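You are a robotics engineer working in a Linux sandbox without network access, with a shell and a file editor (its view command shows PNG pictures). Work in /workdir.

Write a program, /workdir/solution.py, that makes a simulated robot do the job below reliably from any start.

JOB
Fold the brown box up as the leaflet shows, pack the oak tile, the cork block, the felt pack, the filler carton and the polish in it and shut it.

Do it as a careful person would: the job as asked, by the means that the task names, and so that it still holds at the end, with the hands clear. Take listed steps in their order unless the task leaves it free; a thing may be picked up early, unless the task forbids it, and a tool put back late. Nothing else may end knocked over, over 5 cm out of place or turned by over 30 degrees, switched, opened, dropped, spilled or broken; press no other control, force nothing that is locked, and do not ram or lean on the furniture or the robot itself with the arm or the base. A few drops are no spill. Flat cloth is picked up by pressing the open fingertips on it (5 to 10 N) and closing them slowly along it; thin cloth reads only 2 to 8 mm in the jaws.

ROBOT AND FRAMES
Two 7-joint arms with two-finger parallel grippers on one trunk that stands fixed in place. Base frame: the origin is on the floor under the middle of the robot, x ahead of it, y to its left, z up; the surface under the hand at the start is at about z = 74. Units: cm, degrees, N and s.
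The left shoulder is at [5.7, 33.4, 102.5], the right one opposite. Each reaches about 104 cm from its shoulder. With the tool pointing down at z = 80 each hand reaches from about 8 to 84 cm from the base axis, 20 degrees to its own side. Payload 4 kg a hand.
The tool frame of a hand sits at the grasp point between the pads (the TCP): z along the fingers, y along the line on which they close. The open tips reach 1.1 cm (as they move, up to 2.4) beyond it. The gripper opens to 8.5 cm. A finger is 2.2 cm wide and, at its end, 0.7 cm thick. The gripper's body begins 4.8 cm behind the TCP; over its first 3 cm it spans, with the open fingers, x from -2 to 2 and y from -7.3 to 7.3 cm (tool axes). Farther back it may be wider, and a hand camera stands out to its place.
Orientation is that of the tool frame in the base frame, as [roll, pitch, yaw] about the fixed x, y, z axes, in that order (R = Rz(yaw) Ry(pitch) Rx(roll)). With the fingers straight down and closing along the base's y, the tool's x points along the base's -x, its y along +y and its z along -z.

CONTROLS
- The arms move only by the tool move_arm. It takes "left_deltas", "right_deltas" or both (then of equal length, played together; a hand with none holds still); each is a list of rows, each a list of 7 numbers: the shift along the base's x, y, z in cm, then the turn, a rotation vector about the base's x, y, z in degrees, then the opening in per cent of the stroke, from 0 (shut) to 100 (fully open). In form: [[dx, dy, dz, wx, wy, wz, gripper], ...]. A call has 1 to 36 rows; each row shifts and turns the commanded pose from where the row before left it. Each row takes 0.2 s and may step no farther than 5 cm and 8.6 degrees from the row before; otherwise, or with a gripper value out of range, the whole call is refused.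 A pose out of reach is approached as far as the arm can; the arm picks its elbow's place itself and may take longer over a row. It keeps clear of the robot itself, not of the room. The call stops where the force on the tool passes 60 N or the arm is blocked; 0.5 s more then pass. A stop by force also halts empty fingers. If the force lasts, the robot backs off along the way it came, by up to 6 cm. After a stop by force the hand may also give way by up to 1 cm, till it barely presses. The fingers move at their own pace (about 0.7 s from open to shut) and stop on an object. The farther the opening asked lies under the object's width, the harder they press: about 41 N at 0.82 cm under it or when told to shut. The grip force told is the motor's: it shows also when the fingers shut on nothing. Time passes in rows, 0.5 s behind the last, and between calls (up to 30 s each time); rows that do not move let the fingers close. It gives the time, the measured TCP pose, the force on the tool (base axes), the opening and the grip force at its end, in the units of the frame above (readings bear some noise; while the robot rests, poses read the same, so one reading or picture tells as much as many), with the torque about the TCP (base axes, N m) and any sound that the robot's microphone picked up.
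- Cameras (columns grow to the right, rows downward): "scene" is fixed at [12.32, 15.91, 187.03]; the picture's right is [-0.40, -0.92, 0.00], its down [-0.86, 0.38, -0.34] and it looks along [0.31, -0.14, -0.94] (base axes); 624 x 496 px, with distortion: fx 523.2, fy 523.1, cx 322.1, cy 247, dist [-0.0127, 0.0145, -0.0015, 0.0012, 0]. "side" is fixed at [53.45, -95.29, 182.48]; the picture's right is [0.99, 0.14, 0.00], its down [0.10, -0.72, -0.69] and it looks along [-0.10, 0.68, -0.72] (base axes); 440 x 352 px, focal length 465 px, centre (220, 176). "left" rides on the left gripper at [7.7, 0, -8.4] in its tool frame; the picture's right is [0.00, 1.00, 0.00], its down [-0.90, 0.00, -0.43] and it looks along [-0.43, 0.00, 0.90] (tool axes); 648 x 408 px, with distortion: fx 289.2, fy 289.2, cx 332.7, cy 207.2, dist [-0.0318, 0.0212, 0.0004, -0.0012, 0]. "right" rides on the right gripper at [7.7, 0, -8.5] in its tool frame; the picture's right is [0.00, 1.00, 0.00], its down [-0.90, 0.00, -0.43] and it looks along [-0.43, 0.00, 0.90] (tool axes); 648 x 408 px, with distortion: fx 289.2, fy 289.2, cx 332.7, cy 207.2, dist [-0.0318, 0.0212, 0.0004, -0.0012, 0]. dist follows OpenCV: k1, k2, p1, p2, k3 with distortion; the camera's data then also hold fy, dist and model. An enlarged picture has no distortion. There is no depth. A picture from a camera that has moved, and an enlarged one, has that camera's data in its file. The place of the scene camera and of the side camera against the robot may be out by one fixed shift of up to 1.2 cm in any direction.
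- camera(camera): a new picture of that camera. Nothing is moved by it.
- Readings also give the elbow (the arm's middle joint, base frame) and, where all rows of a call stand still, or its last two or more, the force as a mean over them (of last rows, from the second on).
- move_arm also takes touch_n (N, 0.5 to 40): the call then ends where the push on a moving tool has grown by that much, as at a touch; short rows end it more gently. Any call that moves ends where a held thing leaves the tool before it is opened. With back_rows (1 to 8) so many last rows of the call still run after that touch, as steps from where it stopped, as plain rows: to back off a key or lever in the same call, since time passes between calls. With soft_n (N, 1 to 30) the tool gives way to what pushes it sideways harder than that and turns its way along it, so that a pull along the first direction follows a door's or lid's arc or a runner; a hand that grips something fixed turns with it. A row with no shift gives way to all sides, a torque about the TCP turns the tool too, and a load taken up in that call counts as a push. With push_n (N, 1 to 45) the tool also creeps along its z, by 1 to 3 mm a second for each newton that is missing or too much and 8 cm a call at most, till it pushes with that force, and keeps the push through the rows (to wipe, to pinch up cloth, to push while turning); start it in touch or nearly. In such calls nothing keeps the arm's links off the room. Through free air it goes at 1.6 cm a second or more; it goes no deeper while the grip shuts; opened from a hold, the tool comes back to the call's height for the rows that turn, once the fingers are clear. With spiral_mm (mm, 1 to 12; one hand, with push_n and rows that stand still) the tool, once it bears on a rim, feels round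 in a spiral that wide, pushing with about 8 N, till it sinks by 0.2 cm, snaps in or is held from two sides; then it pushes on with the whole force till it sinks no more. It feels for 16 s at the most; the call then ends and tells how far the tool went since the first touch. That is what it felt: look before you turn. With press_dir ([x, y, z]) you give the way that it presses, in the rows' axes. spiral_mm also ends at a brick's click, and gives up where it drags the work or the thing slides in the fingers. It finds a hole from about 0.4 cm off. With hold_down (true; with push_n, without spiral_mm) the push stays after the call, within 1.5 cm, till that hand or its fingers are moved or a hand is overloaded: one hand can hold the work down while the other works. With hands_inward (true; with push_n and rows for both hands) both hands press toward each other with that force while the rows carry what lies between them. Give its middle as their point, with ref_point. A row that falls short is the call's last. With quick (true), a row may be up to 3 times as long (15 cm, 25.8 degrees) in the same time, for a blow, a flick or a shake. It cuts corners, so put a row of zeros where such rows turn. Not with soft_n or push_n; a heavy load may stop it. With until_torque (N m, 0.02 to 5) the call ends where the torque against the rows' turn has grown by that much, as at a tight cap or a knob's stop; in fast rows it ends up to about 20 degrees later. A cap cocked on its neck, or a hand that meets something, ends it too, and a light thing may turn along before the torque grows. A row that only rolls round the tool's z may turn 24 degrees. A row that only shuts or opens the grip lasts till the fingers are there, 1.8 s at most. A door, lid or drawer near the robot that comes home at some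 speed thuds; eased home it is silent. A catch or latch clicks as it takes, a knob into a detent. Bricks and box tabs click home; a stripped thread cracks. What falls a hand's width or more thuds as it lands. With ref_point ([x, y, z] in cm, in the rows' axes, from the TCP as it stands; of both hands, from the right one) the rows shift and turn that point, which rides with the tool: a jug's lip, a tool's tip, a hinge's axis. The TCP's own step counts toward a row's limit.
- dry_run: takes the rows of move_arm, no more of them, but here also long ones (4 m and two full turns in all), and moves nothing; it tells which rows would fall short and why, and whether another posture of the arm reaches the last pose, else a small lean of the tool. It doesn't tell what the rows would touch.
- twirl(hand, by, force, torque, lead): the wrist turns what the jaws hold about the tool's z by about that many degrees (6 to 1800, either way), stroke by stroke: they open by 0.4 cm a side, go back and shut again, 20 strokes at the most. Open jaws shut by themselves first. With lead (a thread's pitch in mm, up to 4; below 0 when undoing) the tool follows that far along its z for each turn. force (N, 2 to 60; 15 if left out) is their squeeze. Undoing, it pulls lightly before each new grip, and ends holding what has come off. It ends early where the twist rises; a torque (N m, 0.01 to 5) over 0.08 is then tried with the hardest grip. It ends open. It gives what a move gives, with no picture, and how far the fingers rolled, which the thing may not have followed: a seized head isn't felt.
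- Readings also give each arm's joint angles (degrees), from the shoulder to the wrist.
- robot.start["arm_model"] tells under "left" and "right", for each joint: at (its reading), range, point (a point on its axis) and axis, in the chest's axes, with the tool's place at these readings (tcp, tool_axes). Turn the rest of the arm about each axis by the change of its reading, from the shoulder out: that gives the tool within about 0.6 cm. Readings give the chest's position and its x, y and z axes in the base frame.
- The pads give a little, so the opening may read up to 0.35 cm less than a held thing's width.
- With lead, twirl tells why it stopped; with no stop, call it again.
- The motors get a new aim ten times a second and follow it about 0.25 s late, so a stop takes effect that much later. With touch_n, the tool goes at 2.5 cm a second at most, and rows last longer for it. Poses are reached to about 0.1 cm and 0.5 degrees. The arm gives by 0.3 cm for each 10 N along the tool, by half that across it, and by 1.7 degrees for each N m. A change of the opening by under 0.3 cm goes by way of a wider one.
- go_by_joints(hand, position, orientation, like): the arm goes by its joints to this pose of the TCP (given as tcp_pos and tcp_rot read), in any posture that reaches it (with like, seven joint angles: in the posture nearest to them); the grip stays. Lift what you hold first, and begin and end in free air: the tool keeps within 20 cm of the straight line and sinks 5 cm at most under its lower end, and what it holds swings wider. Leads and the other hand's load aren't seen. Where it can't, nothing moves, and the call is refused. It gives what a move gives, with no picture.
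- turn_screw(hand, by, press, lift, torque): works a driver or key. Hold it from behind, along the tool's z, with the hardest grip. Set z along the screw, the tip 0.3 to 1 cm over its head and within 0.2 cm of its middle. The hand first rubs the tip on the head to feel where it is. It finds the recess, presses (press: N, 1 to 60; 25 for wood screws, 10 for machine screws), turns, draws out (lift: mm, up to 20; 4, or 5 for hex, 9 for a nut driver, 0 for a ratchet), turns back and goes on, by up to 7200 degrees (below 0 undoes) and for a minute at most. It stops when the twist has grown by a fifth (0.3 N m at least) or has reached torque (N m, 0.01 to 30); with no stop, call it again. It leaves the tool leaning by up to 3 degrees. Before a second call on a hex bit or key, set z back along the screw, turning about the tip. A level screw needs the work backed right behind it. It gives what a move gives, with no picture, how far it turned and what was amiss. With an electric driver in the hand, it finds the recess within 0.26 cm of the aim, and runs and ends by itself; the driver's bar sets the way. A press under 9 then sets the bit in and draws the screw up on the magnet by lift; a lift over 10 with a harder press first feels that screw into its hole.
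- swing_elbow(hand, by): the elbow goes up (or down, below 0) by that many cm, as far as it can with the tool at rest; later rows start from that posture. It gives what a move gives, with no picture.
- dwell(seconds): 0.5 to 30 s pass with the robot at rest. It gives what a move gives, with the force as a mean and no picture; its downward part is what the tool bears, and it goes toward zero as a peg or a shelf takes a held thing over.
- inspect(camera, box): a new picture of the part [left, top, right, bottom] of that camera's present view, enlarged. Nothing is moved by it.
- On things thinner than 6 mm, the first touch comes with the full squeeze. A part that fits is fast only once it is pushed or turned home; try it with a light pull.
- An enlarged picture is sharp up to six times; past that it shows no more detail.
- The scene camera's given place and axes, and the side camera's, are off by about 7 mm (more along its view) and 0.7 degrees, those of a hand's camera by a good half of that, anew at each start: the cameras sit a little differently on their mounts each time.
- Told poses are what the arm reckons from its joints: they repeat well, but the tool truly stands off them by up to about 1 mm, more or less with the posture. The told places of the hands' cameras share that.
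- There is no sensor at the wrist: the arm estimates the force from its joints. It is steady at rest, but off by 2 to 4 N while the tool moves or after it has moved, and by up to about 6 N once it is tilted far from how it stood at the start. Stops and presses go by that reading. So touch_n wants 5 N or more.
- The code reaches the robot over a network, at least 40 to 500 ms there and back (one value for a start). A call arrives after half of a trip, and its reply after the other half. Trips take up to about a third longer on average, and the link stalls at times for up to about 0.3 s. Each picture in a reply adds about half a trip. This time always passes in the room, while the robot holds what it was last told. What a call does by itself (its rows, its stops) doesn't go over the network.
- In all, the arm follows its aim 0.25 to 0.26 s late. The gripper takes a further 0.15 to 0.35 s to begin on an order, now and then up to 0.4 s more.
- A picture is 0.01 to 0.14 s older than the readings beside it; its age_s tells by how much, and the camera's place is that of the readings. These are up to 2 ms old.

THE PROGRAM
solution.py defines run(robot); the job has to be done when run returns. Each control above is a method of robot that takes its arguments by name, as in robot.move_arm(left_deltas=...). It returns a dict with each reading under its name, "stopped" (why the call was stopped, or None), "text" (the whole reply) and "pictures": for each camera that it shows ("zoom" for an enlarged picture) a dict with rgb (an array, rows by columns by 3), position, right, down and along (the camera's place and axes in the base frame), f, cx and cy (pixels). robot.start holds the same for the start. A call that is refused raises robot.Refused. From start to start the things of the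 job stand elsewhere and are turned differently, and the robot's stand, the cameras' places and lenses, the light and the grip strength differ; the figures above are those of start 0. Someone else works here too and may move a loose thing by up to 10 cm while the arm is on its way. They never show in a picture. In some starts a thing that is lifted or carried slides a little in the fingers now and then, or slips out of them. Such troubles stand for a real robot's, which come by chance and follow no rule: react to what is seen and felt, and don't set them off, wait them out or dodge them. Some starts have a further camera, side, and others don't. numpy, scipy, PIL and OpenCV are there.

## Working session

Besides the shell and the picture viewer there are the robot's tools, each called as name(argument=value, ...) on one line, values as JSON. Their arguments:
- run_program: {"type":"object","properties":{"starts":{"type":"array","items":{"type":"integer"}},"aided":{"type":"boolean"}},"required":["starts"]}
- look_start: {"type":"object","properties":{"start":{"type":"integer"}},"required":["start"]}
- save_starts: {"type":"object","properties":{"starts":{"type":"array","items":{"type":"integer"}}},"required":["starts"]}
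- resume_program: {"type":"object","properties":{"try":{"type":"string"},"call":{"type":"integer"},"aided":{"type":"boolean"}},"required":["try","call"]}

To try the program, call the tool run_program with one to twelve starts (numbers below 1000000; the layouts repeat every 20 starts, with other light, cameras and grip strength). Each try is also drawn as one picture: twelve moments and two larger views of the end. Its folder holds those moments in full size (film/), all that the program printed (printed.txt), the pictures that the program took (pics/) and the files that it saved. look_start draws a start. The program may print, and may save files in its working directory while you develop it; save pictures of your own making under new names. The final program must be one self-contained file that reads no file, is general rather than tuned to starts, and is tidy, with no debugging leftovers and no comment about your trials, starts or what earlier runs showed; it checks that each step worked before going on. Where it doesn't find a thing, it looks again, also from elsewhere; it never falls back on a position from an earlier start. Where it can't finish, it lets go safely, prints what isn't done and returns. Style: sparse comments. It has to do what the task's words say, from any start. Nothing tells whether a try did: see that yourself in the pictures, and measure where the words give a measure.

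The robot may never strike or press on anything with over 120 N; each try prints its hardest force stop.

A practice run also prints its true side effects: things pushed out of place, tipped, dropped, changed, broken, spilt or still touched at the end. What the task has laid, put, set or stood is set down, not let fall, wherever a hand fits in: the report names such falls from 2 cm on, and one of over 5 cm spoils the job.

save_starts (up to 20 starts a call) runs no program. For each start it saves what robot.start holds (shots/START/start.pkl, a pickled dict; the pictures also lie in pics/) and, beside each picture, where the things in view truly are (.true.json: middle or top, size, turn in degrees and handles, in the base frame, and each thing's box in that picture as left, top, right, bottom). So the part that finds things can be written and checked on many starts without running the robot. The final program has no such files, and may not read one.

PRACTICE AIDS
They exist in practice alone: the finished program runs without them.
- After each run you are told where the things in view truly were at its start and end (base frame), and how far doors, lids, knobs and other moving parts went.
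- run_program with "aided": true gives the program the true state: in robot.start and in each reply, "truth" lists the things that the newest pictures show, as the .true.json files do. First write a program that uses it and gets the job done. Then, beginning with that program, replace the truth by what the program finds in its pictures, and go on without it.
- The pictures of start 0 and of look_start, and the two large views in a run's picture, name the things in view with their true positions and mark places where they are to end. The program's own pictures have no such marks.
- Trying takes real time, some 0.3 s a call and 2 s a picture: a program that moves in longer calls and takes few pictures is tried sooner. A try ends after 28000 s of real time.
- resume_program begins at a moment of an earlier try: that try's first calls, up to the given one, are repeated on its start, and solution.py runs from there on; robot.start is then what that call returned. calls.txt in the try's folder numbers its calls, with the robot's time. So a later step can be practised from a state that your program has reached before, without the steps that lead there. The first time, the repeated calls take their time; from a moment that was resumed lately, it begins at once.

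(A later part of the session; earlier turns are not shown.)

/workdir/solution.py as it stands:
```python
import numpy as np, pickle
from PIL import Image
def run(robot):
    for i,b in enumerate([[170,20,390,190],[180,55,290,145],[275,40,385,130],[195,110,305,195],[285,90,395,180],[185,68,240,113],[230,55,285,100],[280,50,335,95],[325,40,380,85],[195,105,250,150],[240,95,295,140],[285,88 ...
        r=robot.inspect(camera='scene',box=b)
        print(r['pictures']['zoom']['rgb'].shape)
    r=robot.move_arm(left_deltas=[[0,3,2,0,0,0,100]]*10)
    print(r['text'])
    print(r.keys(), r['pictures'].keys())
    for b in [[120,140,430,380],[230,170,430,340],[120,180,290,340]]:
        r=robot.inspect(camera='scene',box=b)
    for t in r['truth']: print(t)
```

```bash
cd /workdir; ls -R runs/002_start0; head -c 3000 runs/002_start0/printed.txt; cat runs/002_start0/calls.txt
```

```text
runs/002_start0:
calls.txt
film
film.png
pics
printed.txt
solution.py

runs/002_start0/film:
00_0s.png
01_0s.png
02_0s.png
03_0s.png
04_0s.png
05_0s.png
06_5s.png
07_5s.png
08_5s.png
09_5s.png
10_5s.png
11_5s.png

runs/002_start0/pics:
000_left.json
000_left.png
000_right.json
000_right.png
000_scene.json
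000_scene.png
000_side.json
000_side.png
001_zoom.json
001_zoom.png
002_zoom.json
002_zoom.png
003_zoom.json
003_zoom.png
004_zoom.json
004_zoom.png
005_zoom.json
005_zoom.png
006_zoom.json
006_zoom.png
007_zoom.json
007_zoom.png
008_zoom.json
008_zoom.png
009_zoom.json
009_zoom.png
010_zoom.json
010_zoom.png
011_zoom.json
011_zoom.png
012_zoom.json
012_zoom.png
013_zoom.json
013_zoom.png
015_zoom.json
015_zoom.png
016_zoom.json
016_zoom.png
017_zoom.json
017_zoom.png
(497, 624, 3)
(497, 624, 3)
(497, 624, 3)
(497, 624, 3)
(497, 624, 3)
(497, 624, 3)
(497, 624, 3)
(497, 624, 3)
(497, 624, 3)
(497, 624, 3)
(497, 624, 3)
(497, 624, 3)
(497, 624, 3)
time_s: 4.4
left_tcp_pos: [54.22, 54.49, 114.35]
left_tcp_rot: [-179.9, 0.2, -179.9]
left_wrist_force: [1.5, -0.8, 0.3]
left_torque: [-0.01, 0.2, -0.07]
left_width: 8.52
left_gripper_force: 0.1
left_joint angles: [-47.1, 49.7, -89.9, 43.9, 59.4, 117.6, 175.4]
left_elbow: [26.7, 56.99, 130.2]
left hand out of reach, approached as far as the arm can: row 8 (row 8: joint 6, 7 at its end (1 is at the shoulder); short by 1.1 cm and 0.0 degrees)
right_tcp_pos: [41.47, -20.02, 107.46]
right_tcp_rot: [180.0, 0.1, 180.0]
right_wrist_force: [0.2, 0.6, -0.9]
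right_torque: [-0.09, 0.1, 0.01]
right_width: 8.52
right_gripper_force: 0.2
right_joint angles: [-30.2, 22.1, -71.4, 89.5, 21.1, 83.5, 137.6]
right_elbow: [18.7, -41.49, 141.7]
left joints allow a turn about the tool's z of: [0.0, -360.0]
chest position: [-0.0, 0.01, 102.46]
chest axes: [[1.0, 0.0, 0.0], [0.0, 1.0, 0.0], [0.0, 0.0, 1.0]]
dict_keys(['stopped', 'text', 'time_s', 'left_tcp_pos', 'left_tcp_rot', 'left_wrist_force', 'left_torque', 'left_width', 'left_gripper_force', 'left_joint angles', 'left_elbow', 'left hand out of reach, approached as far as the arm can', 'right_tcp_pos', 'right_tcp_rot', 'right_wrist_force', 'right_torque', 'right_width', 'right_gripper_force', 'right_joint angles', 'right_elbow', "left joints allow a turn about the tool's z of", 'chest position', 'chest axes', 'truth', 'pictures']) dict_keys([])
{'name': 'brown box', 'centre': [49.1, 3.0, 74.1], 'size': [20.3, 21.3, 0.3], 'yaw': -19.0, 'tilt': 0, 'foot_top_z': [74.0, 74.3]}
{'name': 'oak tile', 'centre': [72.7, 48.7, 74.9], 'size': [4.4, 7.5, 1.8], 'yaw': 90.0, 'tilt': 0, 'foot_top_z': [74.0, 75.8]}
{'name': 'brown box inside', 'top': [49.2, 3.2, 74.3], 'size': [17.6, 17.6], 'yaw': -19.0}
{'name': 'cork block', 'centre': [42.5, 42.2, 74.9], 'size': [6.8, 4.2, 1.9], 'yaw': 64.0, 'tilt': 0, 'foot_top_z': [74.0, 75.9]}
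{'name': 'felt pack', 'centre': [41.7, -38.6, 74.9], 'size': [5.4, 5.4, 1.8], 'yaw': -134.0, 'tilt': 0, 'foot_top_z': [74.0, 75.8]}
{'name': 'filler carton', 'centre': [40.6, -24.7, 74.8], 'size': [8.0, 3.0, 1.7], 'yaw': -48.0, 'tilt': 0, 'foot_top_z': [74.0, 75.7]}
{'name': 'polish', 'centre': [30.2, -24.5, 74.9], 'size': [5.4, 5.4, 1.9], 'yaw': 159.0, 'tilt': 0, 'foot_top_z': [74.0, 75.9]}
{'name': 'brown box inner wall', 'centre': [43.1, -14.6, 74.1], 'handles': [[42.6, -16.2, 74.1]], 'moves': 'turns', 'axis': [-0.95, 0.32, 0.0], 'pivot': [43.9, -12.4, 74.1], 'now': 0.0, 'shut_open': [90.0, 0.0]}
{'name': 'brown box wall top', 'centre': [44.0, -12.1, 74.1], 'moves': 'turns', 'axis': [-0.95, 0.32, 0.0], 'pivot': [44.1, -11.7, 74.1], 'now': 0.0, 'shut_open': [90.0, 0.0]}
{'name': 'brown box front wall', 'centre': [44.9, -9.4, 74.1], 'moves': 'turns', 'axis': [-0.95, 0.32, 0.0], 'pivot': [45.7, -7.1, 74.1], 'now': -0.0, 'shut_op1 0.1 s inspect
2 0.2 s inspect
3 0.4 s inspect
4 0.5 s inspect
5 0.7 s inspect
6 0.8 s inspect
7 1.0 s inspect
8 1.1 s inspect
9 1.2 s inspect
10 1.4 s inspect
11 1.6 s inspect
12 1.7 s inspect
13 1.9 s inspect
14 4.4 s move_arm
15 4.5 s inspect
16 4.6 s inspect
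17 4.8 s inspect
```

```bash
cd /workdir; cat > mont.py <<'EOF'
import sys
from PIL import Image, ImageDraw
def mont(files,out,cols,scale=1.0):
    ims=[Image.open(f).convert('RGB') for f in files]
    w=max(i.width for i in ims);h=max(i.height for i in ims)
    rows=(len(ims)+cols-1)//cols
    im=Image.new('RGB',(w*cols,h*rows))
    d=ImageDraw.Draw(im)
    for k,i in enumerate(ims):
        im.paste(i,(w*(k%cols),h*(k//cols)))
        d.text((w*(k%cols)+3,h*(k//cols)+3),'/'.join(files[k].split('/')[-3:]).replace('pics/',''),fill=(255,255,0),font_size=14)
    if scale!=1: im=im.resize((int(im.width*scale),int(im.height*scale)),Image.LANCZOS)
    im.save(out)
if __name__=='__main__':
    mont(sys.argv[4:],sys.argv[1],int(sys.argv[2]),float(sys.argv[3]))
EOF
P=runs/002_start0/pics; python3 mont.py my/m.png 2 1 $P/002_zoom.png $P/003_zoom.png $P/004_zoom.png $P/005_zoom.png;  python3 mont.py my/m2.png 2 1.2 $P/016_zoom.png $P/017_zoom.png
```

```text
(no output)
```

View /workdir/my/m.png

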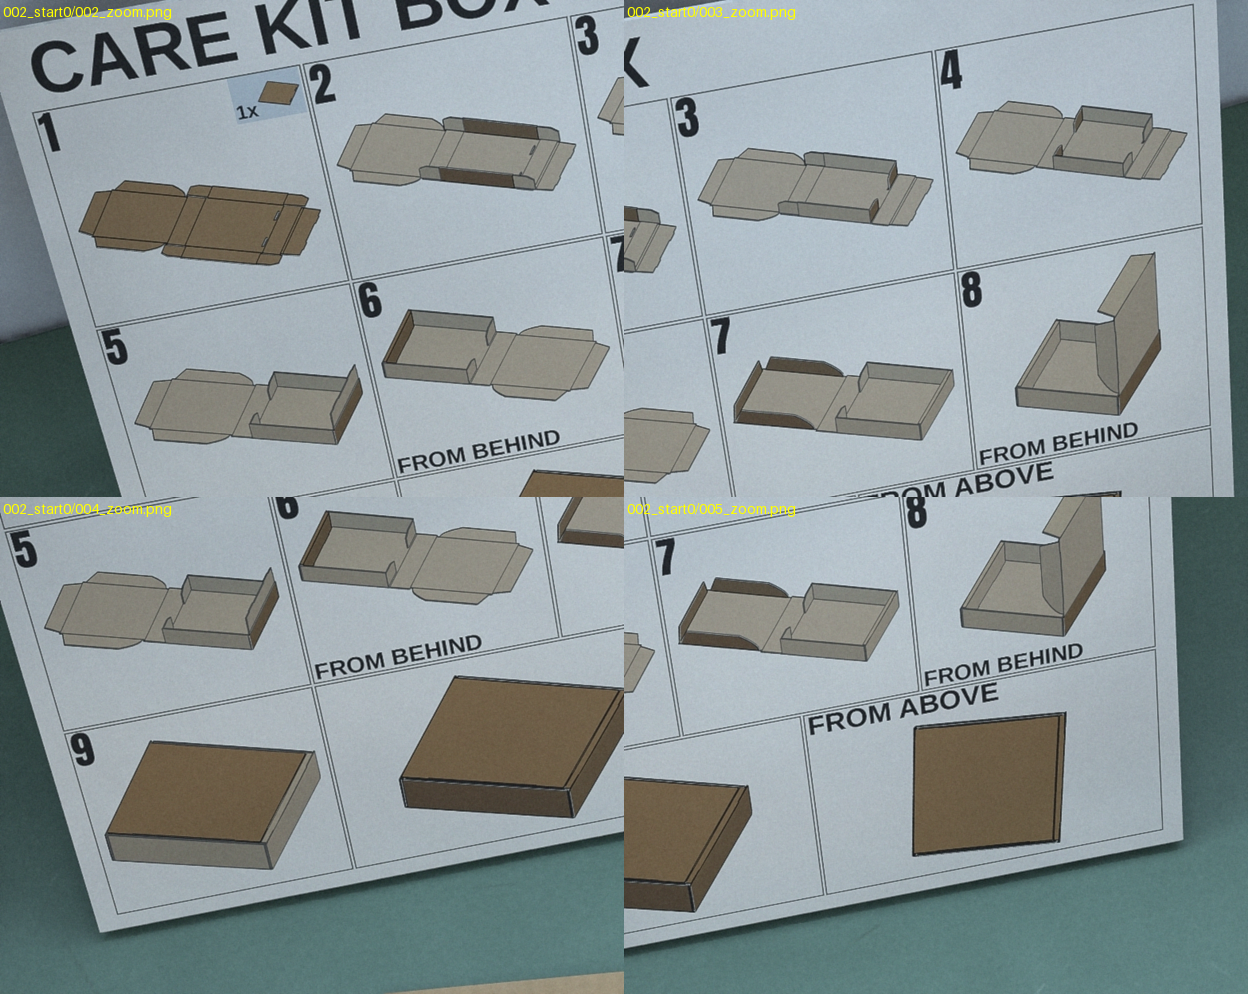

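View /workdir/my/m2.png

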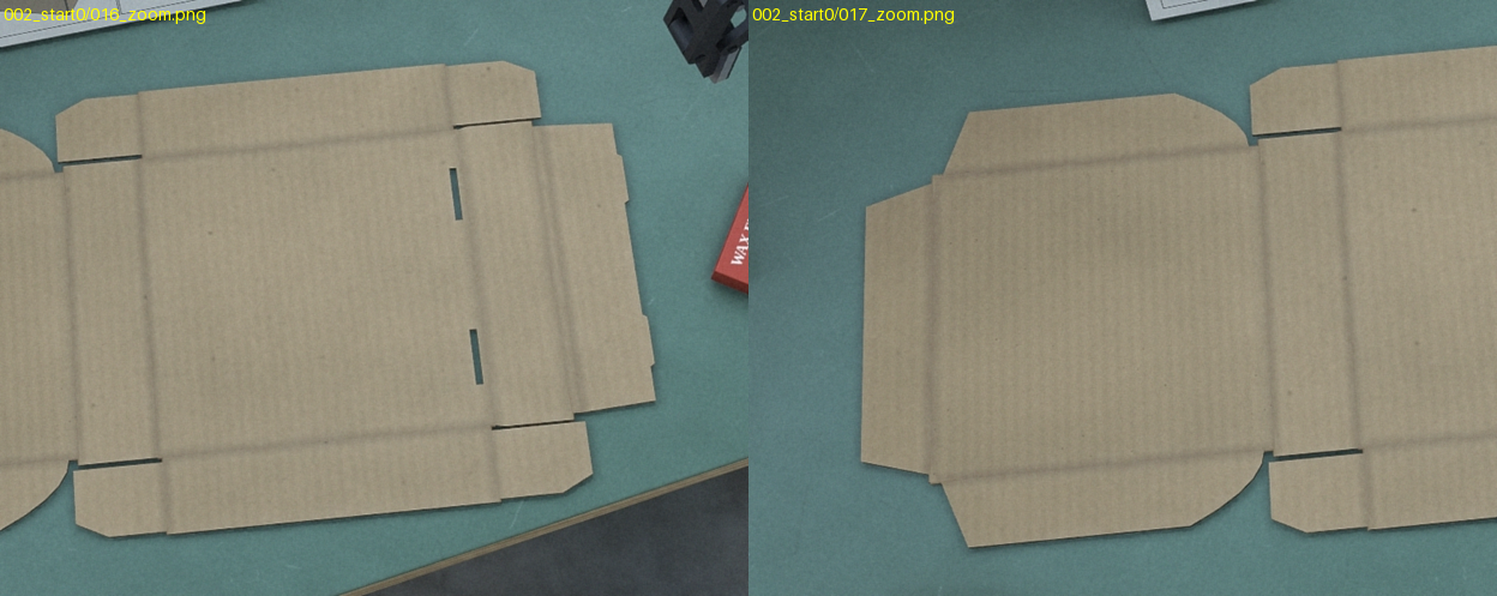

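```bash
cd /workdir
cat > util.py <<'EOF'
import json,glob,numpy as np,cv2,pickle
from PIL import Image
def load(path):
    c=json.load(open(path[:-4]+'.json')); c['rgb']=np.array(Image.open(path).convert('RGB')); return c
def project(c,P):
    P=np.asarray(P,float)-np.array(c['position'])
    z=P@np.array(c['along']); x=P@np.array(c['right'])/z; y=P@np.array(c['down'])/z
    if c.get('dist') is not None:
        k1,k2,p1,p2,k3=c['dist']; r2=x*x+y*y; s=1+k1*r2+k2*r2*r2+k3*r2**3
        x,y=x*s+2*p1*x*y+p2*(r2+2*x*x), y*s+p1*(r2+2*y*y)+2*p2*x*y
    return np.stack([c['f']*x+c['cx'],c.get('fy',c['f'])*y+c['cy']],-1)
def rect(c,o,yaw,ur,vr,res,z=74.3):
    a=np.radians(yaw); ex=np.array([np.cos(a),np.sin(a),0]); ey=np.array([-np.sin(a),np.cos(a),0])
    U,V=np.meshgrid(np.arange(ur[1],ur[0],-res),np.arange(vr[1],vr[0],-res),indexing='ij')
    P=np.array([o[0],o[1],z])+U[...,None]*ex+V[...,None]*ey
    m=project(c,P).astype(np.float32)
    return cv2.remap(c['rgb'],m[...,0],m[...,1],cv2.INTER_LINEAR)
def truth(s):
    t={}
    for f in glob.glob(f'shots/{s}/pics/*.true.json'):
        for th in json.load(open(f))['things']: t[th['name']]=th
    return t
EOF
python3 -c "
from util import *
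from collections import defaultdict
acc=defaultdict(list)
ims=[]
for s in range(20):
    t=truth(s); c=np.array(t['brown box']['centre'])
    far=[t[n]['centre'] for n in ('brown box lid flap','brown box lid') if n in t]
    a=np.radians(t['brown box']['yaw'])
    if far: d=np.array(far[0])-c; a=np.arctan2(-d[0],d[1])
    R=np.array([[np.cos(a),-np.sin(a),0],[np.sin(a),np.cos(a),0],[0,0,1]])
    for n,th in t.items():
        if 'moves' in th:
            acc[n].append(np.r_[(np.array(th['pivot'])-c)@R,(np.array(th['centre'])-c)@R,th['now']])
    ims.append(rect(load(f'shots/{s}/pics/000_scene.png'),c,np.degrees(a),(-30,40),(-50,68),0.25,74))
    d=pickle.load(open(f'shots/{s}/start.pkl','rb'))
    print(s,d['left_tcp_pos'],d['right_tcp_pos'],d['chest position'],d['pictures']['scene']['position'],round(d['pictures']['scene']['f']),d['pictures']['scene']['rgb'].shape[:2],round(d['pictures']['left']['f']),d['pictures']['left']['rgb'].shape[:2],np.round(np.array(d['pictures']['left']['position'])-d['left_tcp_pos'],1),d['pictures']['left']['along'][0],d['arm_model']['left']['point'][0],t['brown box']['foot_top_z'][0])
for n,v in acc.items(): print(n,len(v),np.round(np.mean(v,0),2),np.round(np.std(v,0).max(),2))
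Image.fromarray(np.vstack([np.hstack(ims[i*4:i*4+4]) for i in range(5)])).save('my/rect_all.png')
"; python3 -c "import mujoco; print(mujoco.__version__)"
```

```text
0 [54.29, 31.43, 99.03] [41.47, -20.03, 107.45] [-0.0, 0.01, 102.46] [ 12.32  15.91 187.03] 523 (496, 624) 289 (408, 648) [-7.8  0.   8.4] 0.4305 [6.0, 33.0, -12.84] 74.0
1 [53.72, 8.53, 97.72] [46.61, -43.93, 102.57] [0.01, 0.01, 102.49] [ 32.63  23.16 181.55] 480 (496, 624) 289 (408, 648) [-7.7 -0.   8.5] 0.4306 [6.0, 33.0, -12.84] 74.0
2 [37.58, -1.05, 107.94] [39.43, -45.63, 97.33] [-0.0, -0.01, 102.48] [  4.88  -1.72 180.35] 543 (496, 624) 289 (408, 648) [-7.8  0.   8.5] 0.4326 [6.0, 33.0, -12.84] 74.0
3 [44.24, 12.53, 106.83] [46.89, -27.51, 102.11] [0.01, 0.01, 102.47] [  6.61  -1.81 219.6 ] 671 (496, 624) 289 (408, 648) [-7.7  0.   8.5] 0.4313 [6.0, 33.0, -12.84] 74.0
4 [53.5, 9.53, 99.31] [53.37, -32.96, 97.9] [0.0, -0.01, 102.47] [ 17.51  -2.19 179.9 ] 494 (496, 624) 289 (408, 648) [-7.7  0.1  8.5] 0.4303 [6.0, 33.0, -12.84] 74.0
5 [54.33, 1.93, 106.51] [48.63, -46.13, 102.76] [-0.0, -0.02, 102.47] [  3.27   8.67 181.2 ] 550 (496, 624) 289 (408, 648) [-7.7  0.   8.5] 0.4298 [6.0, 33.0, -12.84] 74.0
6 [50.68, 29.58, 106.18] [43.2, -15.74, 107.96] [-0.01, 0.01, 102.49] [ 16.22  12.72 183.75] 506 (496, 624) 289 (408, 648) [-7.7  0.   8.4] 0.4317 [6.0, 33.0, -12.84] 74.0
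7 [50.03, 21.31, 105.18] [52.79, -24.03, 97.89] [-0.01, -0.0, 102.47] [  7.84  -1.56 184.29] 500 (496, 624) 289 (408, 648) [-7.7  0.   8.5] 0.4308 [6.0, 33.0, -12.84] 74.0
8 [51.52, 17.37, 99.78] [54.53, -36.25, 99.8] [-0.01, 0.02, 102.49] [ 72.51   4.92 220.64] 671 (496, 624) 289 (408, 648) [-7.7  0.   8.5] 0.431 [6.0, 33.0, -12.84] 74.0
9 [49.74, 21.82, 101.96] [53.56, -21.54, 97.78] [-0.01, -0.01, 102.49] [ 13.11  30.19 222.34] 650 (496, 624) 289 (408, 648) [-7.7  0.   8.5] 0.4307 [6.0, 33.0, -12.84] 74.0
10 [51.54, 17.18, 102.78] [48.1, -25.31, 103.38] [0.01, -0.01, 102.48] [ 63.94   1.15 181.73] 476 (496, 624) 289 (408, 648) [-7.7 -0.   8.5] 0.4314 [6.0, 33.0, -12.84] 74.0
11 [37.3, -4.65, 106.82] [44.79, -58.15, 107.63] [0.01, -0.01, 102.49] [  1.33   8.68 214.27] 671 (496, 624) 289 (408, 648) [-7.6 -0.   8.5] 0.4299 [6.0, 33.0, -12.84] 74.0
12 [55.6, 29.17, 97.91] [42.15, -18.48, 107.49] [0.01, -0.01, 102.5] [ -1.31  -4.21 213.34] 671 (496, 624) 289 (408, 648) [-7.7 -0.1  8.5] 0.4327 [6.0, 33.0, -12.84] 74.0
13 [37.36, 4.41, 103.96] [48.7, -39.55, 101.3] [-0.0, 0.0, 102.49] [ 27.96   2.52 187.66] 642 (496, 624) 289 (408, 648) [-7.6  0.   8.5] 0.4301 [6.0, 33.0, -12.84] 74.0
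14 [45.06, 8.95, 104.15] [51.88, -28.83, 98.96] [-0.0, -0.01, 102.49] [  3.6   15.44 221.66] 671 (496, 624) 289 (408, 648) [-7.7  0.   8.5] 0.4303 [6.0, 33.0, -12.84] 74.0
15 [53.48, 25.64, 100.79] [48.62, -24.3, 99.87] [0.0, 0.01, 102.49] [ 31.18  26.24 181.28] 489 (496, 624) 289 (408, 648) [-7.7  0.1  8.5] 0.4291 [6.0, 33.0, -12.84] 74.0
16 [42.18, 18.32, 107.33] [50.05, -21.22, 102.73] [-0.02, -0.01, 102.49] [ 57.85   8.08 184.86] 396 (496, 624) 289 (408, 648) [-7.7 -0.   8.5] 0.431 [6.0, 33.0, -12.84] 74.0
17 [45.02, 9.33, 103.13] [45.41, -29.91, 108.0] [0.01, 0.0, 102.48] [-12.22  -8.99 212.22] 671 (496, 624) 289 (408, 648) [-7.7 -0.   8.5] 0.4281 [6.0, 33.0, -12.84] 74.0
18 [50.69, 19.65, 100.98] [41.96, -18.76, 107.29] [0.02, -0.0, 102.48] [ 62.47  -0.3  225.57] 631 (496, 624) 289 (408, 648) [-7.5  0.   8.1] 0.4309 [6.0, 33.0, -12.84] 74.0
19 [53.54, 9.25, 97.54] [43.34, -32.81, 107.95] [0.01, -0.0, 102.48] [ 10.83 -18.01 178.16] 615 (496, 624) 289 (408, 648) [-7.7 -0.   8.5] 0.4314 [6.0, 33.0, -12.84] 74.0
brown box lid 18 [ 1.000e-02  1.555e+01  0.000e+00 -1.000e-02  2.572e+01  0.000e+00
  0.000e+00] 0.05
brown box left lid wing 17 [ -9.7   25.74   0.   -11.66  26.06   0.     0.  ] 0.06
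brown box lid flap 9 [2.000e-02 3.585e+01 0.000e+00 0.000e+00 3.789e+01 0.000e+00 0.000e+00] 0.05
brown box back wall 16 [-0.000e+00  1.066e+01  0.000e+00  1.000e-02  1.313e+01  0.000e+00
  0.000e+00] 0.05
brown box right lid wing 10 [ 9.69 25.72  0.   11.64 26.07  0.    0.  ] 0.06
brown box left back ear 16 [-12.67  10.32   0.   -12.61  13.05   0.     0.  ] 0.05
brown box inner wall 19 [  0.02 -16.24   0.     0.   -18.65   0.     0.  ] 0.06
brown box right back ear 8 [12.67 10.32  0.   12.58 13.07  0.    0.  ] 0.05
brown box wall top 17 [  0.02 -15.54   0.     0.02 -15.92   0.     0.  ] 0.06
brown box front wall 15 [  0.02 -10.66   0.     0.   -13.14   0.     0.  ] 0.07
brown box left front ear 12 [-12.68 -10.34   0.   -12.61 -13.28   0.     0.  ] 0.06
brown box right front ear 10 [ 12.69 -10.31   0.    12.61 -13.26   0.     0.  ] 0.06
brown box left side 9 [-10.15  -0.02   0.   -12.61  -0.02   0.     0.  ] 0.05
brown box right side 4 [10.15  0.03  0.   12.59  0.02  0.    0.  ] 0.08
3.10.0
```

View /workdir/my/rect_all.png

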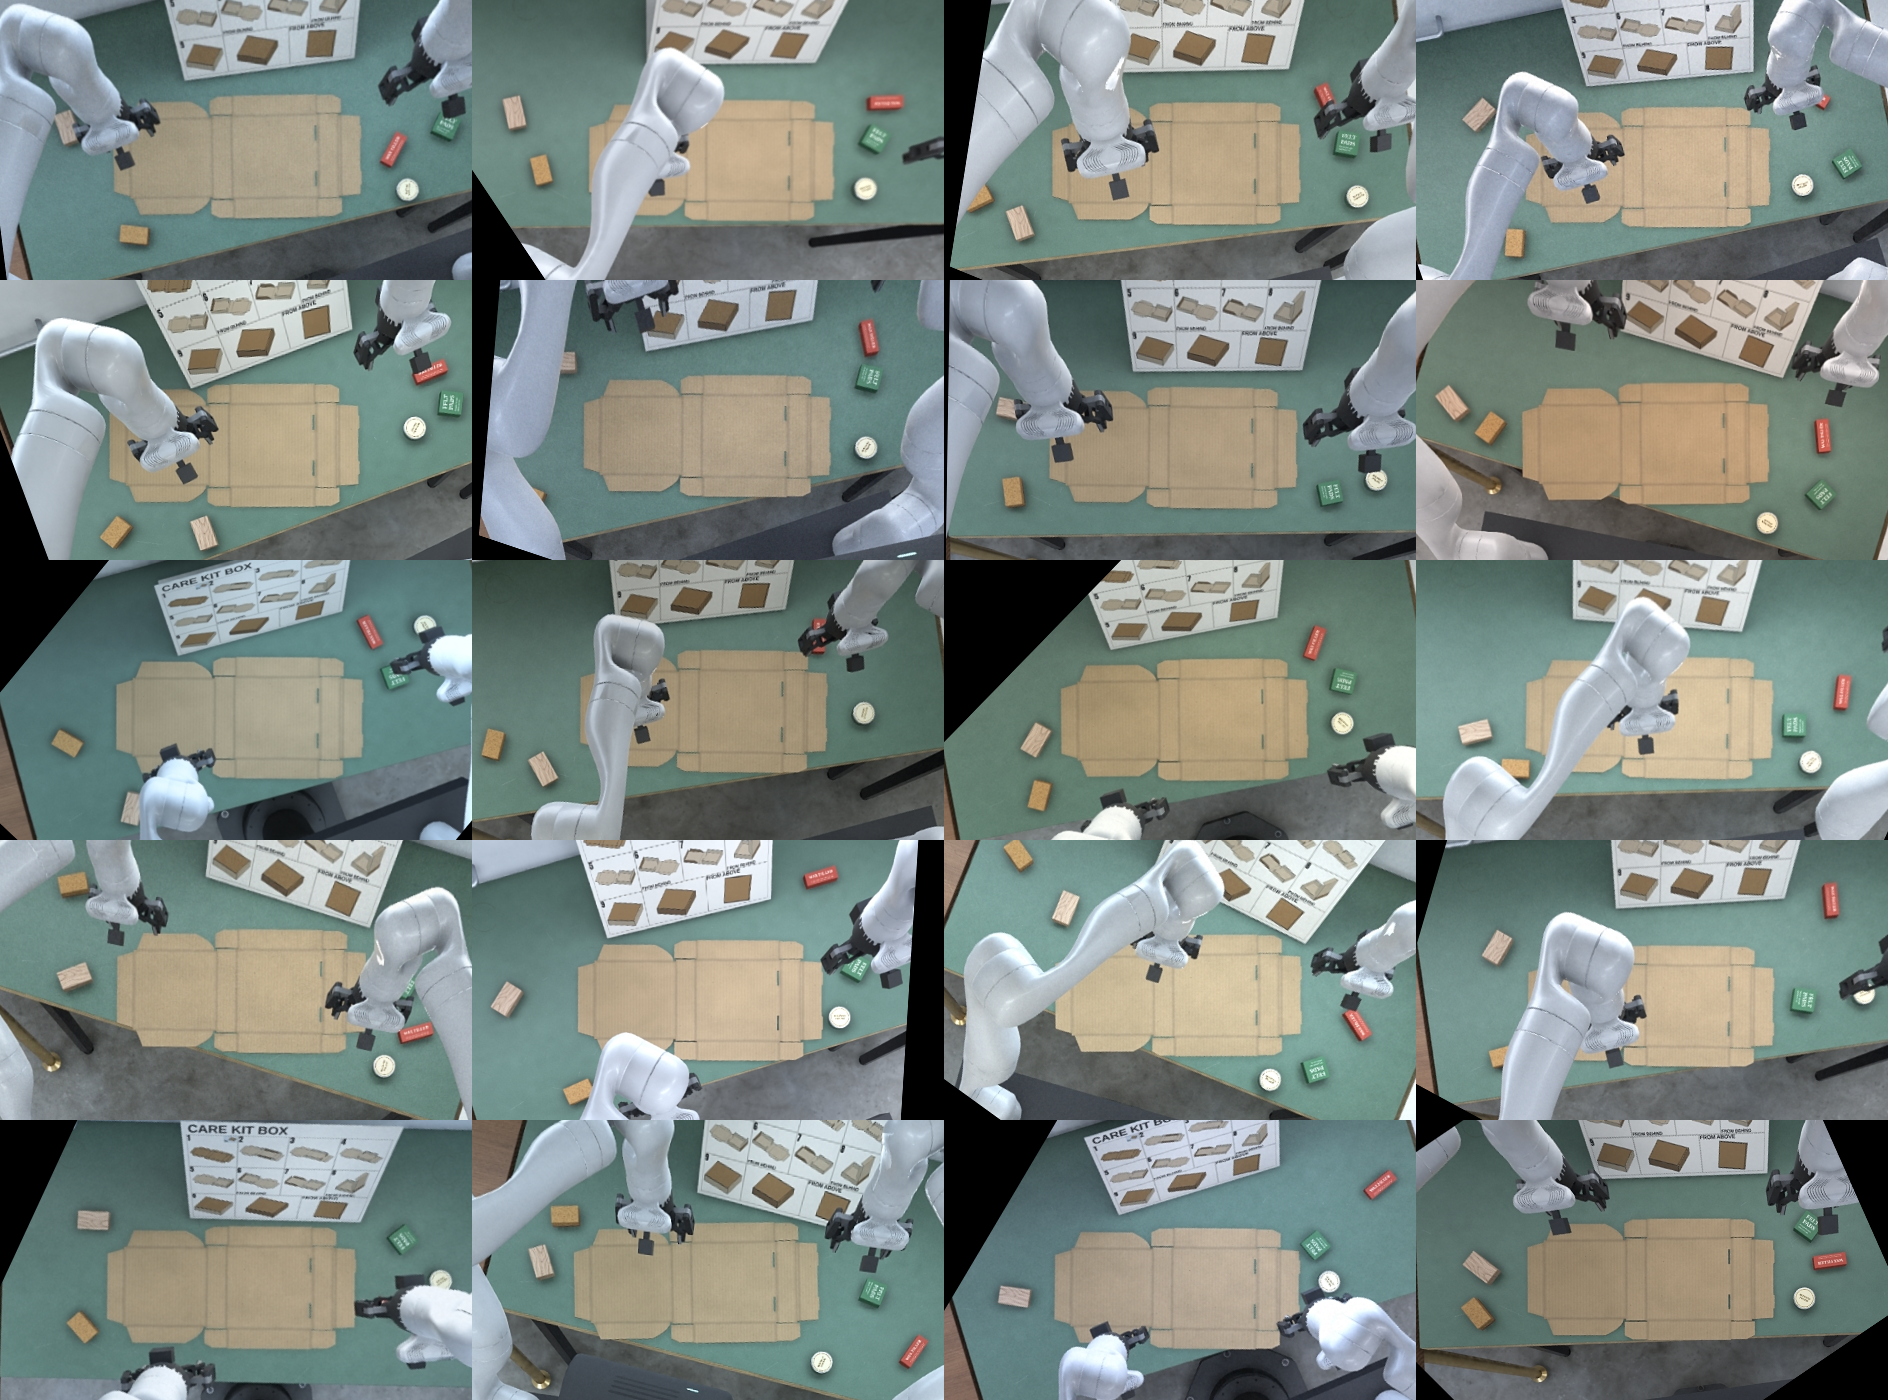

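```bash
cd /workdir; python3 -c "
from util import *
for f,vr in (('016',(-23,17)),('017',(8,42))):
    c=load(f'runs/002_start0/pics/{f}_zoom.png')
    res=0.025
    im=rect(c,(49.1,3.0),-18.8,(-17,17),vr,res,74.25).astype(np.float32)
    d=cv2.GaussianBlur(im[...,0],(0,0),1.5)
    m=((d>115)&(cv2.GaussianBlur(im[...,0]-im[...,2],(0,0),1.5)>0)).astype(np.uint8)
    cs,h=cv2.findContours(m,cv2.RETR_CCOMP,cv2.CHAIN_APPROX_NONE)
    for k in cs:
        if cv2.contourArea(k)>1000:
            p=cv2.approxPolyDP(k,3.0,True)[:,0]
            print([(round(17-y*res,2),round(vr[1]-x*res,2)) for x,y in p.tolist()])
    g=im.mean(2)
    pr=g[int(9/res):int(25/res)].mean(0)
    from scipy.signal import find_peaks
    print('v creases',np.round(vr[1]-find_peaks(-pr,prominence=6)[0]*res,2))
    pr=(g[:,int(10/res):int(24/res)]).mean(1)
    print('u creases',np.round(17-find_peaks(-pr,prominence=5)[0]*res,2))
"
```

```text
[(10.8, -21.8), (10.93, -21.33), (11.1, -16.5), (11.47, -16.4), (11.52, -16.1), (11.47, -12.08), (11.3, -11.5), (11.35, -11.12), (11.57, -11.08), (11.68, -11.3), (11.8, -17.1), (15.15, -17.05), (16.15, -15.05), (16.07, -11.28), (16.27, -10.93), (15.97, 9.38), (15.95, 9.8), (15.75, 10.02), (15.72, 13.53), (14.8, 15.35), (14.6, 15.57), (11.27, 15.5), (11.32, 9.95), (11.07, 9.85), (10.93, 10.22), (10.88, 15.05), (10.8, 15.18), (10.45, 15.22), (10.4, 15.68), (10.52, 15.82), (11.5, 16.1), (12.07, 16.5), (12.5, 17.0), (-11.65, 17.0), (-10.8, 16.1), (-10.08, 15.65), (-9.3, 15.45), (-9.3, 14.95), (-9.7, 14.82), (-9.6, 10.1), (-9.68, 9.65), (-9.93, 9.57), (-10.03, 9.77), (-10.12, 15.22), (-13.4, 15.18), (-14.43, 13.18), (-14.38, 9.62), (-14.55, 9.5), (-14.3, -11.23), (-14.1, -11.45), (-14.05, -15.33), (-12.95, -17.38), (-9.62, -17.3), (-9.7, -11.38), (-9.45, -11.3), (-9.35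, -11.58), (-9.48, -12.35), (-9.4, -16.55), (-8.95, -16.73), (-8.58, -21.98), (-6.38, -21.98), (-6.12, -22.28), (-3.08, -22.25), (-2.7, -21.95), (5.02, -21.88), (5.3, -22.18), (8.4, -22.12), (8.72, -21.85)]
[(-2.85, -10.73), (-2.85, -11.08), (-2.98, -11.15), (-6.6, -11.1), (-6.6, -10.75), (-6.48, -10.68), (-3.08, -10.62)]
[(8.55, -10.6), (8.55, -10.93), (8.42, -11.03), (4.88, -11.05), (4.77, -10.88), (4.8, -10.62), (5.02, -10.55)]
v creases [ 14.95  10.05 -10.92 -11.53 -16.45 -17.15 -22.35]
u creases [ 16.32  11.08  -9.48 -14.6 ]
[(16.0, 8.02), (15.95, 9.85), (15.75, 10.07), (15.7, 13.6), (14.75, 15.45), (14.53, 15.6), (11.3, 15.52), (11.32, 9.95), (11.2, 9.85), (11.0, 9.92), (10.93, 10.2), (10.88, 15.05), (10.43, 15.25), (10.47, 15.8), (11.52, 16.12), (12.18, 16.6), (12.93, 17.45), (13.72, 18.75), (14.53, 20.4), (14.28, 33.35), (10.12, 34.98), (10.12, 35.52), (9.55, 35.7), (8.53, 39.2), (8.28, 39.65), (-7.9, 39.35), (-8.98, 35.45), (-9.1, 35.3), (-9.58, 35.23), (-9.6, 34.62), (-13.62, 32.88), (-13.45, 19.97), (-12.53, 18.2), (-11.65, 16.95), (-10.93, 16.2), (-10.28, 15.77), (-9.3, 15.45), (-9.3, 14.97), (-9.68, 14.88), (-9.65, 9.73), (-9.75, 9.57), (-10.0, 9.65), (-10.08, 15.2), (-13.43, 15.17), (-14.45, 13.12), (-14.38, 9.62), (-14.58, 9.5), (-14.55, 8.02)]
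v creases [39.7  35.4  14.95 10.05]
u creases [ 14.6   10.25  -9.35 -13.68]
```

```bash
cd /workdir
cat > lib.py <<'EOF'
import numpy as np
import cv2
from scipy.spatial.transform import Rotation as Rot

HANDS = ('left', 'right')
TIP = 2.4
UP = np.array([0.0, 0.0, 1.0])


def turn(vec):
    return Rot.from_rotvec(np.asarray(vec, float), degrees=True).as_matrix()


def rotvec(R):
    return Rot.from_matrix(R).as_rotvec(degrees=True)


def heading(deg):
    return np.array([np.cos(np.radians(deg)), np.sin(np.radians(deg)), 0.0])


def attitude(cam, lean_u=0.0, lean_v=0.0):
    """Fingers down, camera toward heading cam, the wrist leaning toward +u and +v."""
    x = heading(cam)
    R = np.column_stack([x, np.cross(-UP, x), -UP])
    return turn([0, lean_u, 0]) @ turn([-lean_v, 0, 0]) @ R


class Kinematics:
    def __init__(self, model, chest, axes):
        axes = np.array(axes, float).T
        self.at = np.array(model['at'], float)
        self.lo, self.hi = np.array(model['range'], float).T
        self.point = np.array(model['point']) @ axes.T + chest
        self.axis = np.array(model['axis']) @ axes.T
        self.axis /= np.linalg.norm(self.axis, axis=1)[:, None]
        self.tcp = axes @ model['tcp'] + chest
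        self.tool = Rot.from_matrix(axes @ np.array(model['tool_axes']).T).as_matrix()
        self.cross = [np.cross(np.eye(3), a) for a in self.axis]

    def forward(self, q):
        R, t = np.eye(3), np.zeros(3)
        points, axes = [], []
        for a, K, c, d in zip(self.axis, self.cross, self.point, np.radians(q - self.at)):
            points.append(R @ c + t)
            axes.append(R @ a)
            Rj = np.eye(3) + np.sin(d) * K + (1 - np.cos(d)) * K @ K
            t = t + R @ (c - Rj @ c)
            R = R @ Rj
        return R @ self.tcp + t, R @ self.tool, np.array(points), np.array(axes)


class Rig:
    def __init__(self, robot):
        self.robot = robot
        self.last = robot.start
        self.aim = {h: self.measured(h) for h in HANDS}
        self.grip = {h: 0.0 if self.last[h + '_width'] < 0.5 else min(100.0, self.last[h + '_width'] / 0.085) for h in HANDS}
        self.o = np.zeros(3)
        self.B = np.eye(3)

    def measured(self, h):
        return (np.array(self.last[h + '_tcp_pos'], float),
                Rot.from_euler('xyz', self.last[h + '_tcp_rot'], degrees=True).as_matrix())

    def tip(self, h, aim=False):
        p, R = self.aim[h] if aim else self.measured(h)
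        return self.B.T @ (p + TIP * R[:, 2] - self.o)

    def att(self, h):
        return self.B.T @ self.aim[h][1]

    def force(self, h):
        return self.B.T @ np.array(self.last[h + '_wrist_force'], float)

    def move(self, left=None, right=None, step=3.0, spin=8.0, **kw):
        """Waypoints (tip, attitude or None, grip or None) in the box frame."""
        ways = {h: w for h, w in (('left', left), ('right', right)) if w}
        rows = {h: [] for h in ways}
        cur = {h: self.aim[h] + (self.grip[h],) for h in ways}
        for i in range(max(map(len, ways.values()))):
            seg, n = {}, 1
            for h, w in ways.items():
                tip, A, g = (tuple(w[min(i, len(w) - 1)]) + (None, None))[:3]
                p0, R0, g0 = cur[h]
                R = R0 if A is None else self.B @ A
                p = self.o + self.B @ np.asarray(tip, float) - TIP * R[:, 2]
                g = g0 if g is None else g
                seg[h] = (p - p0, rotvec(R @ R0.T), g)
                cur[h] = (p, R, g)
                n = max(n, int(np.ceil(np.linalg.norm(p - p0) / step - 1e-6)), int(np.ceil(np.linalg.norm(seg[h][1]) / spin - 1e-6)))
            for h, (d, w, g) in seg.items():
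                rows[h] += [[*(d / n).tolist(), *(w / n).tolist(), float(g)]] * n
        total = len(next(iter(rows.values())))
        for k in range(0, total, 36):
            self.last = self.robot.move_arm(**{h + '_deltas': r[k:k + 36] for h, r in rows.items()}, **kw)
            short = [(k_, v) for k_, v in self.last.items() if 'out of reach' in k_]
            if short:
                print('SHORT', short)
            for h in ways:
                self.grip[h] = rows[h][min(k + 35, total - 1)][6]
            if self.last['stopped'] or short:
                for h in ways:
                    self.aim[h] = self.measured(h)
                return False
        for h in ways:
            self.aim[h] = cur[h][:2]
        return True

    def go(self, h, tip, A, like=None):
        R = self.B @ A
        p = self.o + self.B @ np.asarray(tip, float) - TIP * R[:, 2]
        kw = {} if like is None else {'like': [float(a) for a in like]}
        self.last = self.robot.go_by_joints(hand=h, position=p.tolist(), orientation=Rot.from_matrix(R).as_euler('xyz', degrees=True).tolist(), **kw)
        self.aim[h] = (p, R)

    # development only
    def true_frame(self):
        t = {x['name']: x for x in self.last['truth']}
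        b = t['brown box']
        self.o = np.array([b['centre'][0], b['centre'][1], 74.0])
        self.B = turn([0, 0, b['yaw']])

    def say(self, tag='', hands=HANDS, parts=None):
        s = f"{tag:10s} t={self.last['time_s']:.1f} "
        for h in hands:
            s += f"{h[0]}: tip{np.round(self.tip(h), 2).tolist()} err{np.round(self.tip(h) - self.tip(h, True), 2).tolist()} F{np.round(self.force(h), 1).tolist()} "
        if self.last['stopped']:
            s += ' STOP:' + str(self.last['stopped'])[:50]
        for k in self.last:
            if 'sound' in k or 'heard' in k:
                s += f' {k}:{self.last[k]}'
        for x in self.last.get('truth', []):
            if x['name'] == 'brown box':
                s += f" box{np.round(self.B.T @ (np.array(x['centre']) - self.o), 1).tolist()},{x['yaw']:.0f},{x['tilt']}"
            if 'now' in x and abs(x['now']) > 0.5:
                s += ' ' + ''.join(w[0] for w in x['name'].split()[2:]) + f"={x['now']:.0f}"
        print(s)
EOF
cat > e1.py <<'EOF'
def run(robot):
    g=Rig(robot); g.true_frame()
    AL=attitude(90,0,0); AR=attitude(-90,0,-15)
    g.move(left=[(g.tip('left'),None,0)],right=[(g.tip('right'),None,0)])
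    g.go('left',[-16.5,12,20],AL); print(g.last['text'])
    g.go('right',[-4,-12,20],AR); print(g.last['right_joint angles'])
    g.move(left=[([-16.8,4,3],AL)],right=[([-4.5,-6,3],AR)]); g.say('above')
    g.move(left=[([-16.8,4,-1],AL)],step=0.2,touch_n=6); g.say('touch'); print(g.last['text'])
    g.move(left=[(g.tip('left',True),)]*3); g.say('still')
    for i in range(4):
        g.move(left=[(g.tip('left',True)+[0,0,0.08],)]*3); g.say('up')
    g.move(right=[([-4.5,-6,0.8],AR)]); g.say('r')
    for i in range(7):
        g.move(right=[(g.tip('right',True)-[0,0,0.12],)]*3); g.say('down')
    robot.camera(camera='left'); robot.camera(camera='right')
    robot.inspect(camera='side',box=[170,100,330,230])
EOF
cat lib.py e1.py > solution.py
```

```text
(no output)
```

run_program(starts=[6], aided=true)

```text
start 6: the program ran to its end; ended at 48 s after 21 calls; force stops 0; side effects: kit box is still touched; picture: runs/003_start6/film.png
truly, at the start (base frame, cm): brown box middle [56.0, 3.6, 74.1], turned -7.0 degrees; oak tile middle [70.5, 50.8, 74.9], turned 162.0 degrees; brown box inside top [56.0, 3.8, 74.3], turned -7.0 degrees; cork block middle [50.4, 53.1, 74.9], turned 1.0 degrees; felt pack middle [41.2, -23.9, 74.9], turned -175.0 degrees; filler carton middle [61.7, -33.3, 74.8], turned -79.0 degrees; polish middle [43.1, -35.5, 74.9], turned -130.0 degrees; brown box left lid wing middle [47.8, 31.0, 74.1], turned to 0.0 degrees (shut 90.0, open 0.0); brown box lid middle [59.3, 29.2, 74.1], turned to 0.0 degrees (shut 90.0, open 0.0); brown box left back ear middle [45.2, 18.2, 74.1], turned to 0.0 degrees (shut 90.0, open 0.0); brown box left front ear middle [41.8, -7.9, 74.1], turned to -0.0 degrees (shut 90.0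, open 0.0); brown box back wall middle [57.7, 16.7, 74.1], turned to -0.0 degrees (shut 90.0, open 0.0); brown box inner wall middle [53.7, -14.9, 74.1], turned to 0.0 degrees (shut 90.0, open 0.0); brown box lid flap middle [60.8, 41.2, 74.1], turned to 0.0 degrees (shut 90.0, open 0.0); brown box wall top middle [54.0, -12.1, 74.1], turned to 0.0 degrees (shut 90.0, open 0.0); brown box front wall middle [54.4, -9.4, 74.1], turned to -0.0 degrees (shut 90.0, open 0.0)
truly, at the end (base frame, cm): brown box middle [56.0, 3.6, 74.1], turned -7.0 degrees; oak tile middle [70.5, 50.8, 74.9], turned 162.0 degrees; brown box inside top [56.0, 3.8, 74.3], turned -7.0 degrees; cork block middle [50.4, 53.1, 74.9], turned 1.0 degrees; felt pack middle [41.2, -23.9, 74.9], turned -175.0 degrees; filler carton middle [61.7, -33.3, 74.8], turned -79.0 degrees; polish middle [43.1, -35.5, 74.9], turned -130.0 degrees; brown box left side middle [43.5, 5.2, 74.1], turned to 0.0 degrees (shut 90.0, open 0.0); brown box front wall middle [54.4, -9.4, 74.1], turned to 0.0 degrees (shut 90.0, open 0.0); brown box left back ear middle [45.2, 18.2, 74.1], turned to 0.0 degrees (shut 90.0, open 0.0); brown box wall top middle [54.0, -12.1, 74.2], turned to -0.0 degrees (shut 90.0, open 0.0); brown box left front ear middle [41.9, -7.9, 74.1], turned to 0.0 degrees (shut 90.0, open 0.0); brown box inner wall middle [53.7, -14.9, 74.2], turned to -0.0 degrees (shut 90.0, open 0.0); brown box right front ear middle [66.9, -11.1, 74.1], turned to 0.0 degrees (shut 90.0, open 0.0); brown box right side middle [68.5, 2.1, 74.1], turned to 0.0 degrees (shut 90.0, open 0.0); brown box back wall middle [57.7, 16.7, 74.1], turned to 0.0 degrees (shut 90.0, open 0.0)
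truly, parts that move: brown box left lid wing turns from 90 (shut) to 0 (open) degrees: 0 at the start, 0 to 0 on the way, 0 at the end; brown box lid turns from 90 (shut) to 0 (open) degrees: 0 at the start, 0 to 0 on the way, 0 at the end; brown box left back ear turns from 90 (shut) to 0 (open) degrees: 0 at the start, 0 to 0 on the way, 0 at the end; brown box left front ear turns from 90 (shut) to 0 (open) degrees: -0 at the start, -0 to -0 on the way, 0 at the end; brown box back wall turns from 90 (shut) to 0 (open) degrees: -0 at the start, -0 to -0 on the way, 0 at the end; brown box inner wall turns from 90 (shut) to 0 (open) degrees: 0 at the start, 0 to 0 on the way, -0 at the end; brown box lid flap turns from 90 (shut) to 0 (open) degrees: 0 at the start, 0 to 0 on the way, 0 at the end; brown box wall top turns from 90 (shut) to 0 (open) degrees: 0 at the start, 0 to 0 on the way, -0 at the end
n row 17 (left hand): the force on the tool changed by as much as was asked; the commanded pose now lies on the row's line, as far along as the tool got
still      t=33.5 l: tip[-16.81, 3.99, -0.02] err[0.0, -0.01, 0.0] F[1.5, 0.6, 2.6] r: tip[-4.51, -6.03, 2.98] err[-0.01, -0.03, -0.02] F[0.3, 0.8, -1.0]  box[0.0, 0.0, 0.1],-7,0
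up         t=34.7 l: tip[-16.8, 4.0, 0.09] err[0.01, 0.0, 0.03] F[1.3, -0.4, 1.2] r: tip[-4.51, -6.03, 2.98] err[-0.01, -0.03, -0.02] F[0.5, 1.2, -0.9]  box[0.0, 0.0, 0.1],-7,0
up         t=35.9 l: tip[-16.8, 4.01, 0.08] err[0.01, 0.01, -0.06] F[1.3, -0.6, 0.8] r: tip[-4.51, -6.03, 2.98] err[-0.01, -0.03, -0.02] F[0.4, 1.1, -0.7]  box[0.0, 0.0, 0.1],-7,0
up         t=37.2 l: tip[-16.79, 3.98, 0.16] err[0.02, -0.02, -0.06] F[0.4, -0.5, 0.1] r: tip[-4.51, -6.03, 2.98] err[-0.01, -0.03, -0.02] F[0.1, 0.9, -0.4]  box[0.0, 0.0, 0.1],-7,0
up         t=38.4 l: tip[-16.81, 3.98, 0.28] err[0.0, -0.02, -0.02] F[0.4, -0.8, 0.4] r: tip[-4.51, -6.03, 2.98] err[-0.01, -0.03, -0.02] F[0.1, 0.8, -0.4]  box[0.0, 0.0, 0.1],-7,0
r          t=39.2 l: tip[-16.81, 3.98, 0.27] err[0.0, -0.02, -0.03] F[0.2, 0.0, 1.1] r: tip[-4.52, -6.07, 0.79] err[-0.02, -0.07, -0.01] F[-1.2, -2.1, 0.3]  box[0.0, 0.0, 0.1],-7,0
down       t=40.4 l: tip[-16.81, 3.98, 0.27] err[0.0, -0.02, -0.03] F[0.3, -0.2, 0.3] r: tip[-4.53, -6.04, 0.68] err[-0.03, -0.04, 0.0] F[0.2, 0.1, 1.0]  box[0.0, 0.0, 0.1],-7,0
down       t=41.7 l: tip[-16.81, 3.98, 0.27] err[0.0, -0.02, -0.03] F[0.2, -0.2, 0.8] r: tip[-4.53, -6.03, 0.58] err[-0.03, -0.03, 0.02] F[-0.5, 0.9, 1.5]  box[0.0, 0.0, 0.1],-7,0
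down       t=42.9 l: tip[-16.81, 3.98, 0.27] err[0.0, -0.02, -0.03] F[0.6, 0.2, 0.9] r: tip[-4.53, -6.03, 0.57] err[-0.03, -0.03, 0.13] F[-1.2, 1.1, 3.9]  box[0.0, 0.0, 0.1],-7,0
down       t=44.2 l: tip[-16.82, 3.98, 0.28] err[-0.01, -0.02, -0.02] F[1.4, 0.5, 0.9] r: tip[-4.53, -6.03, 0.56] err[-0.03, -0.03, 0.24] F[-1.9, 0.5, 5.6]  box[0.0, 0.0, 0.1],-7,0
down       t=45.4 l: tip[-16.82, 3.98, 0.28] err[-0.01, -0.02, -0.02] F[1.7, 0.5, 0.9] r: tip[-4.53, -6.03, 0.55] err[-0.03, -0.03, 0.35] F[-2.7, -0.3, 9.2]  box[0.0, 0.0, 0.1],-7,0
down       t=46.6 l: tip[-16.83, 3.98, 0.28] err[-0.02, -0.02, -0.02] F[1.8, 0.0, 1.2] r: tip[-4.53, -6.03, 0.55] err[-0.03, -0.03, 0.47] F[-3.1, -0.4, 10.8]  box[0.0, 0.0, 0.1],-7,0
down       t=47.8 l: tip[-16.83, 3.98, 0.28] err[-0.01, -0.02, -0.02] F[1.5, -0.1, 0.8] r: tip[-4.53, -6.03, 0.54] err[-0.03, -0.03, 0.58] F[-3.5, -1.0, 12.3]  box[0.0, 0.0, 0.1],-7,0
```

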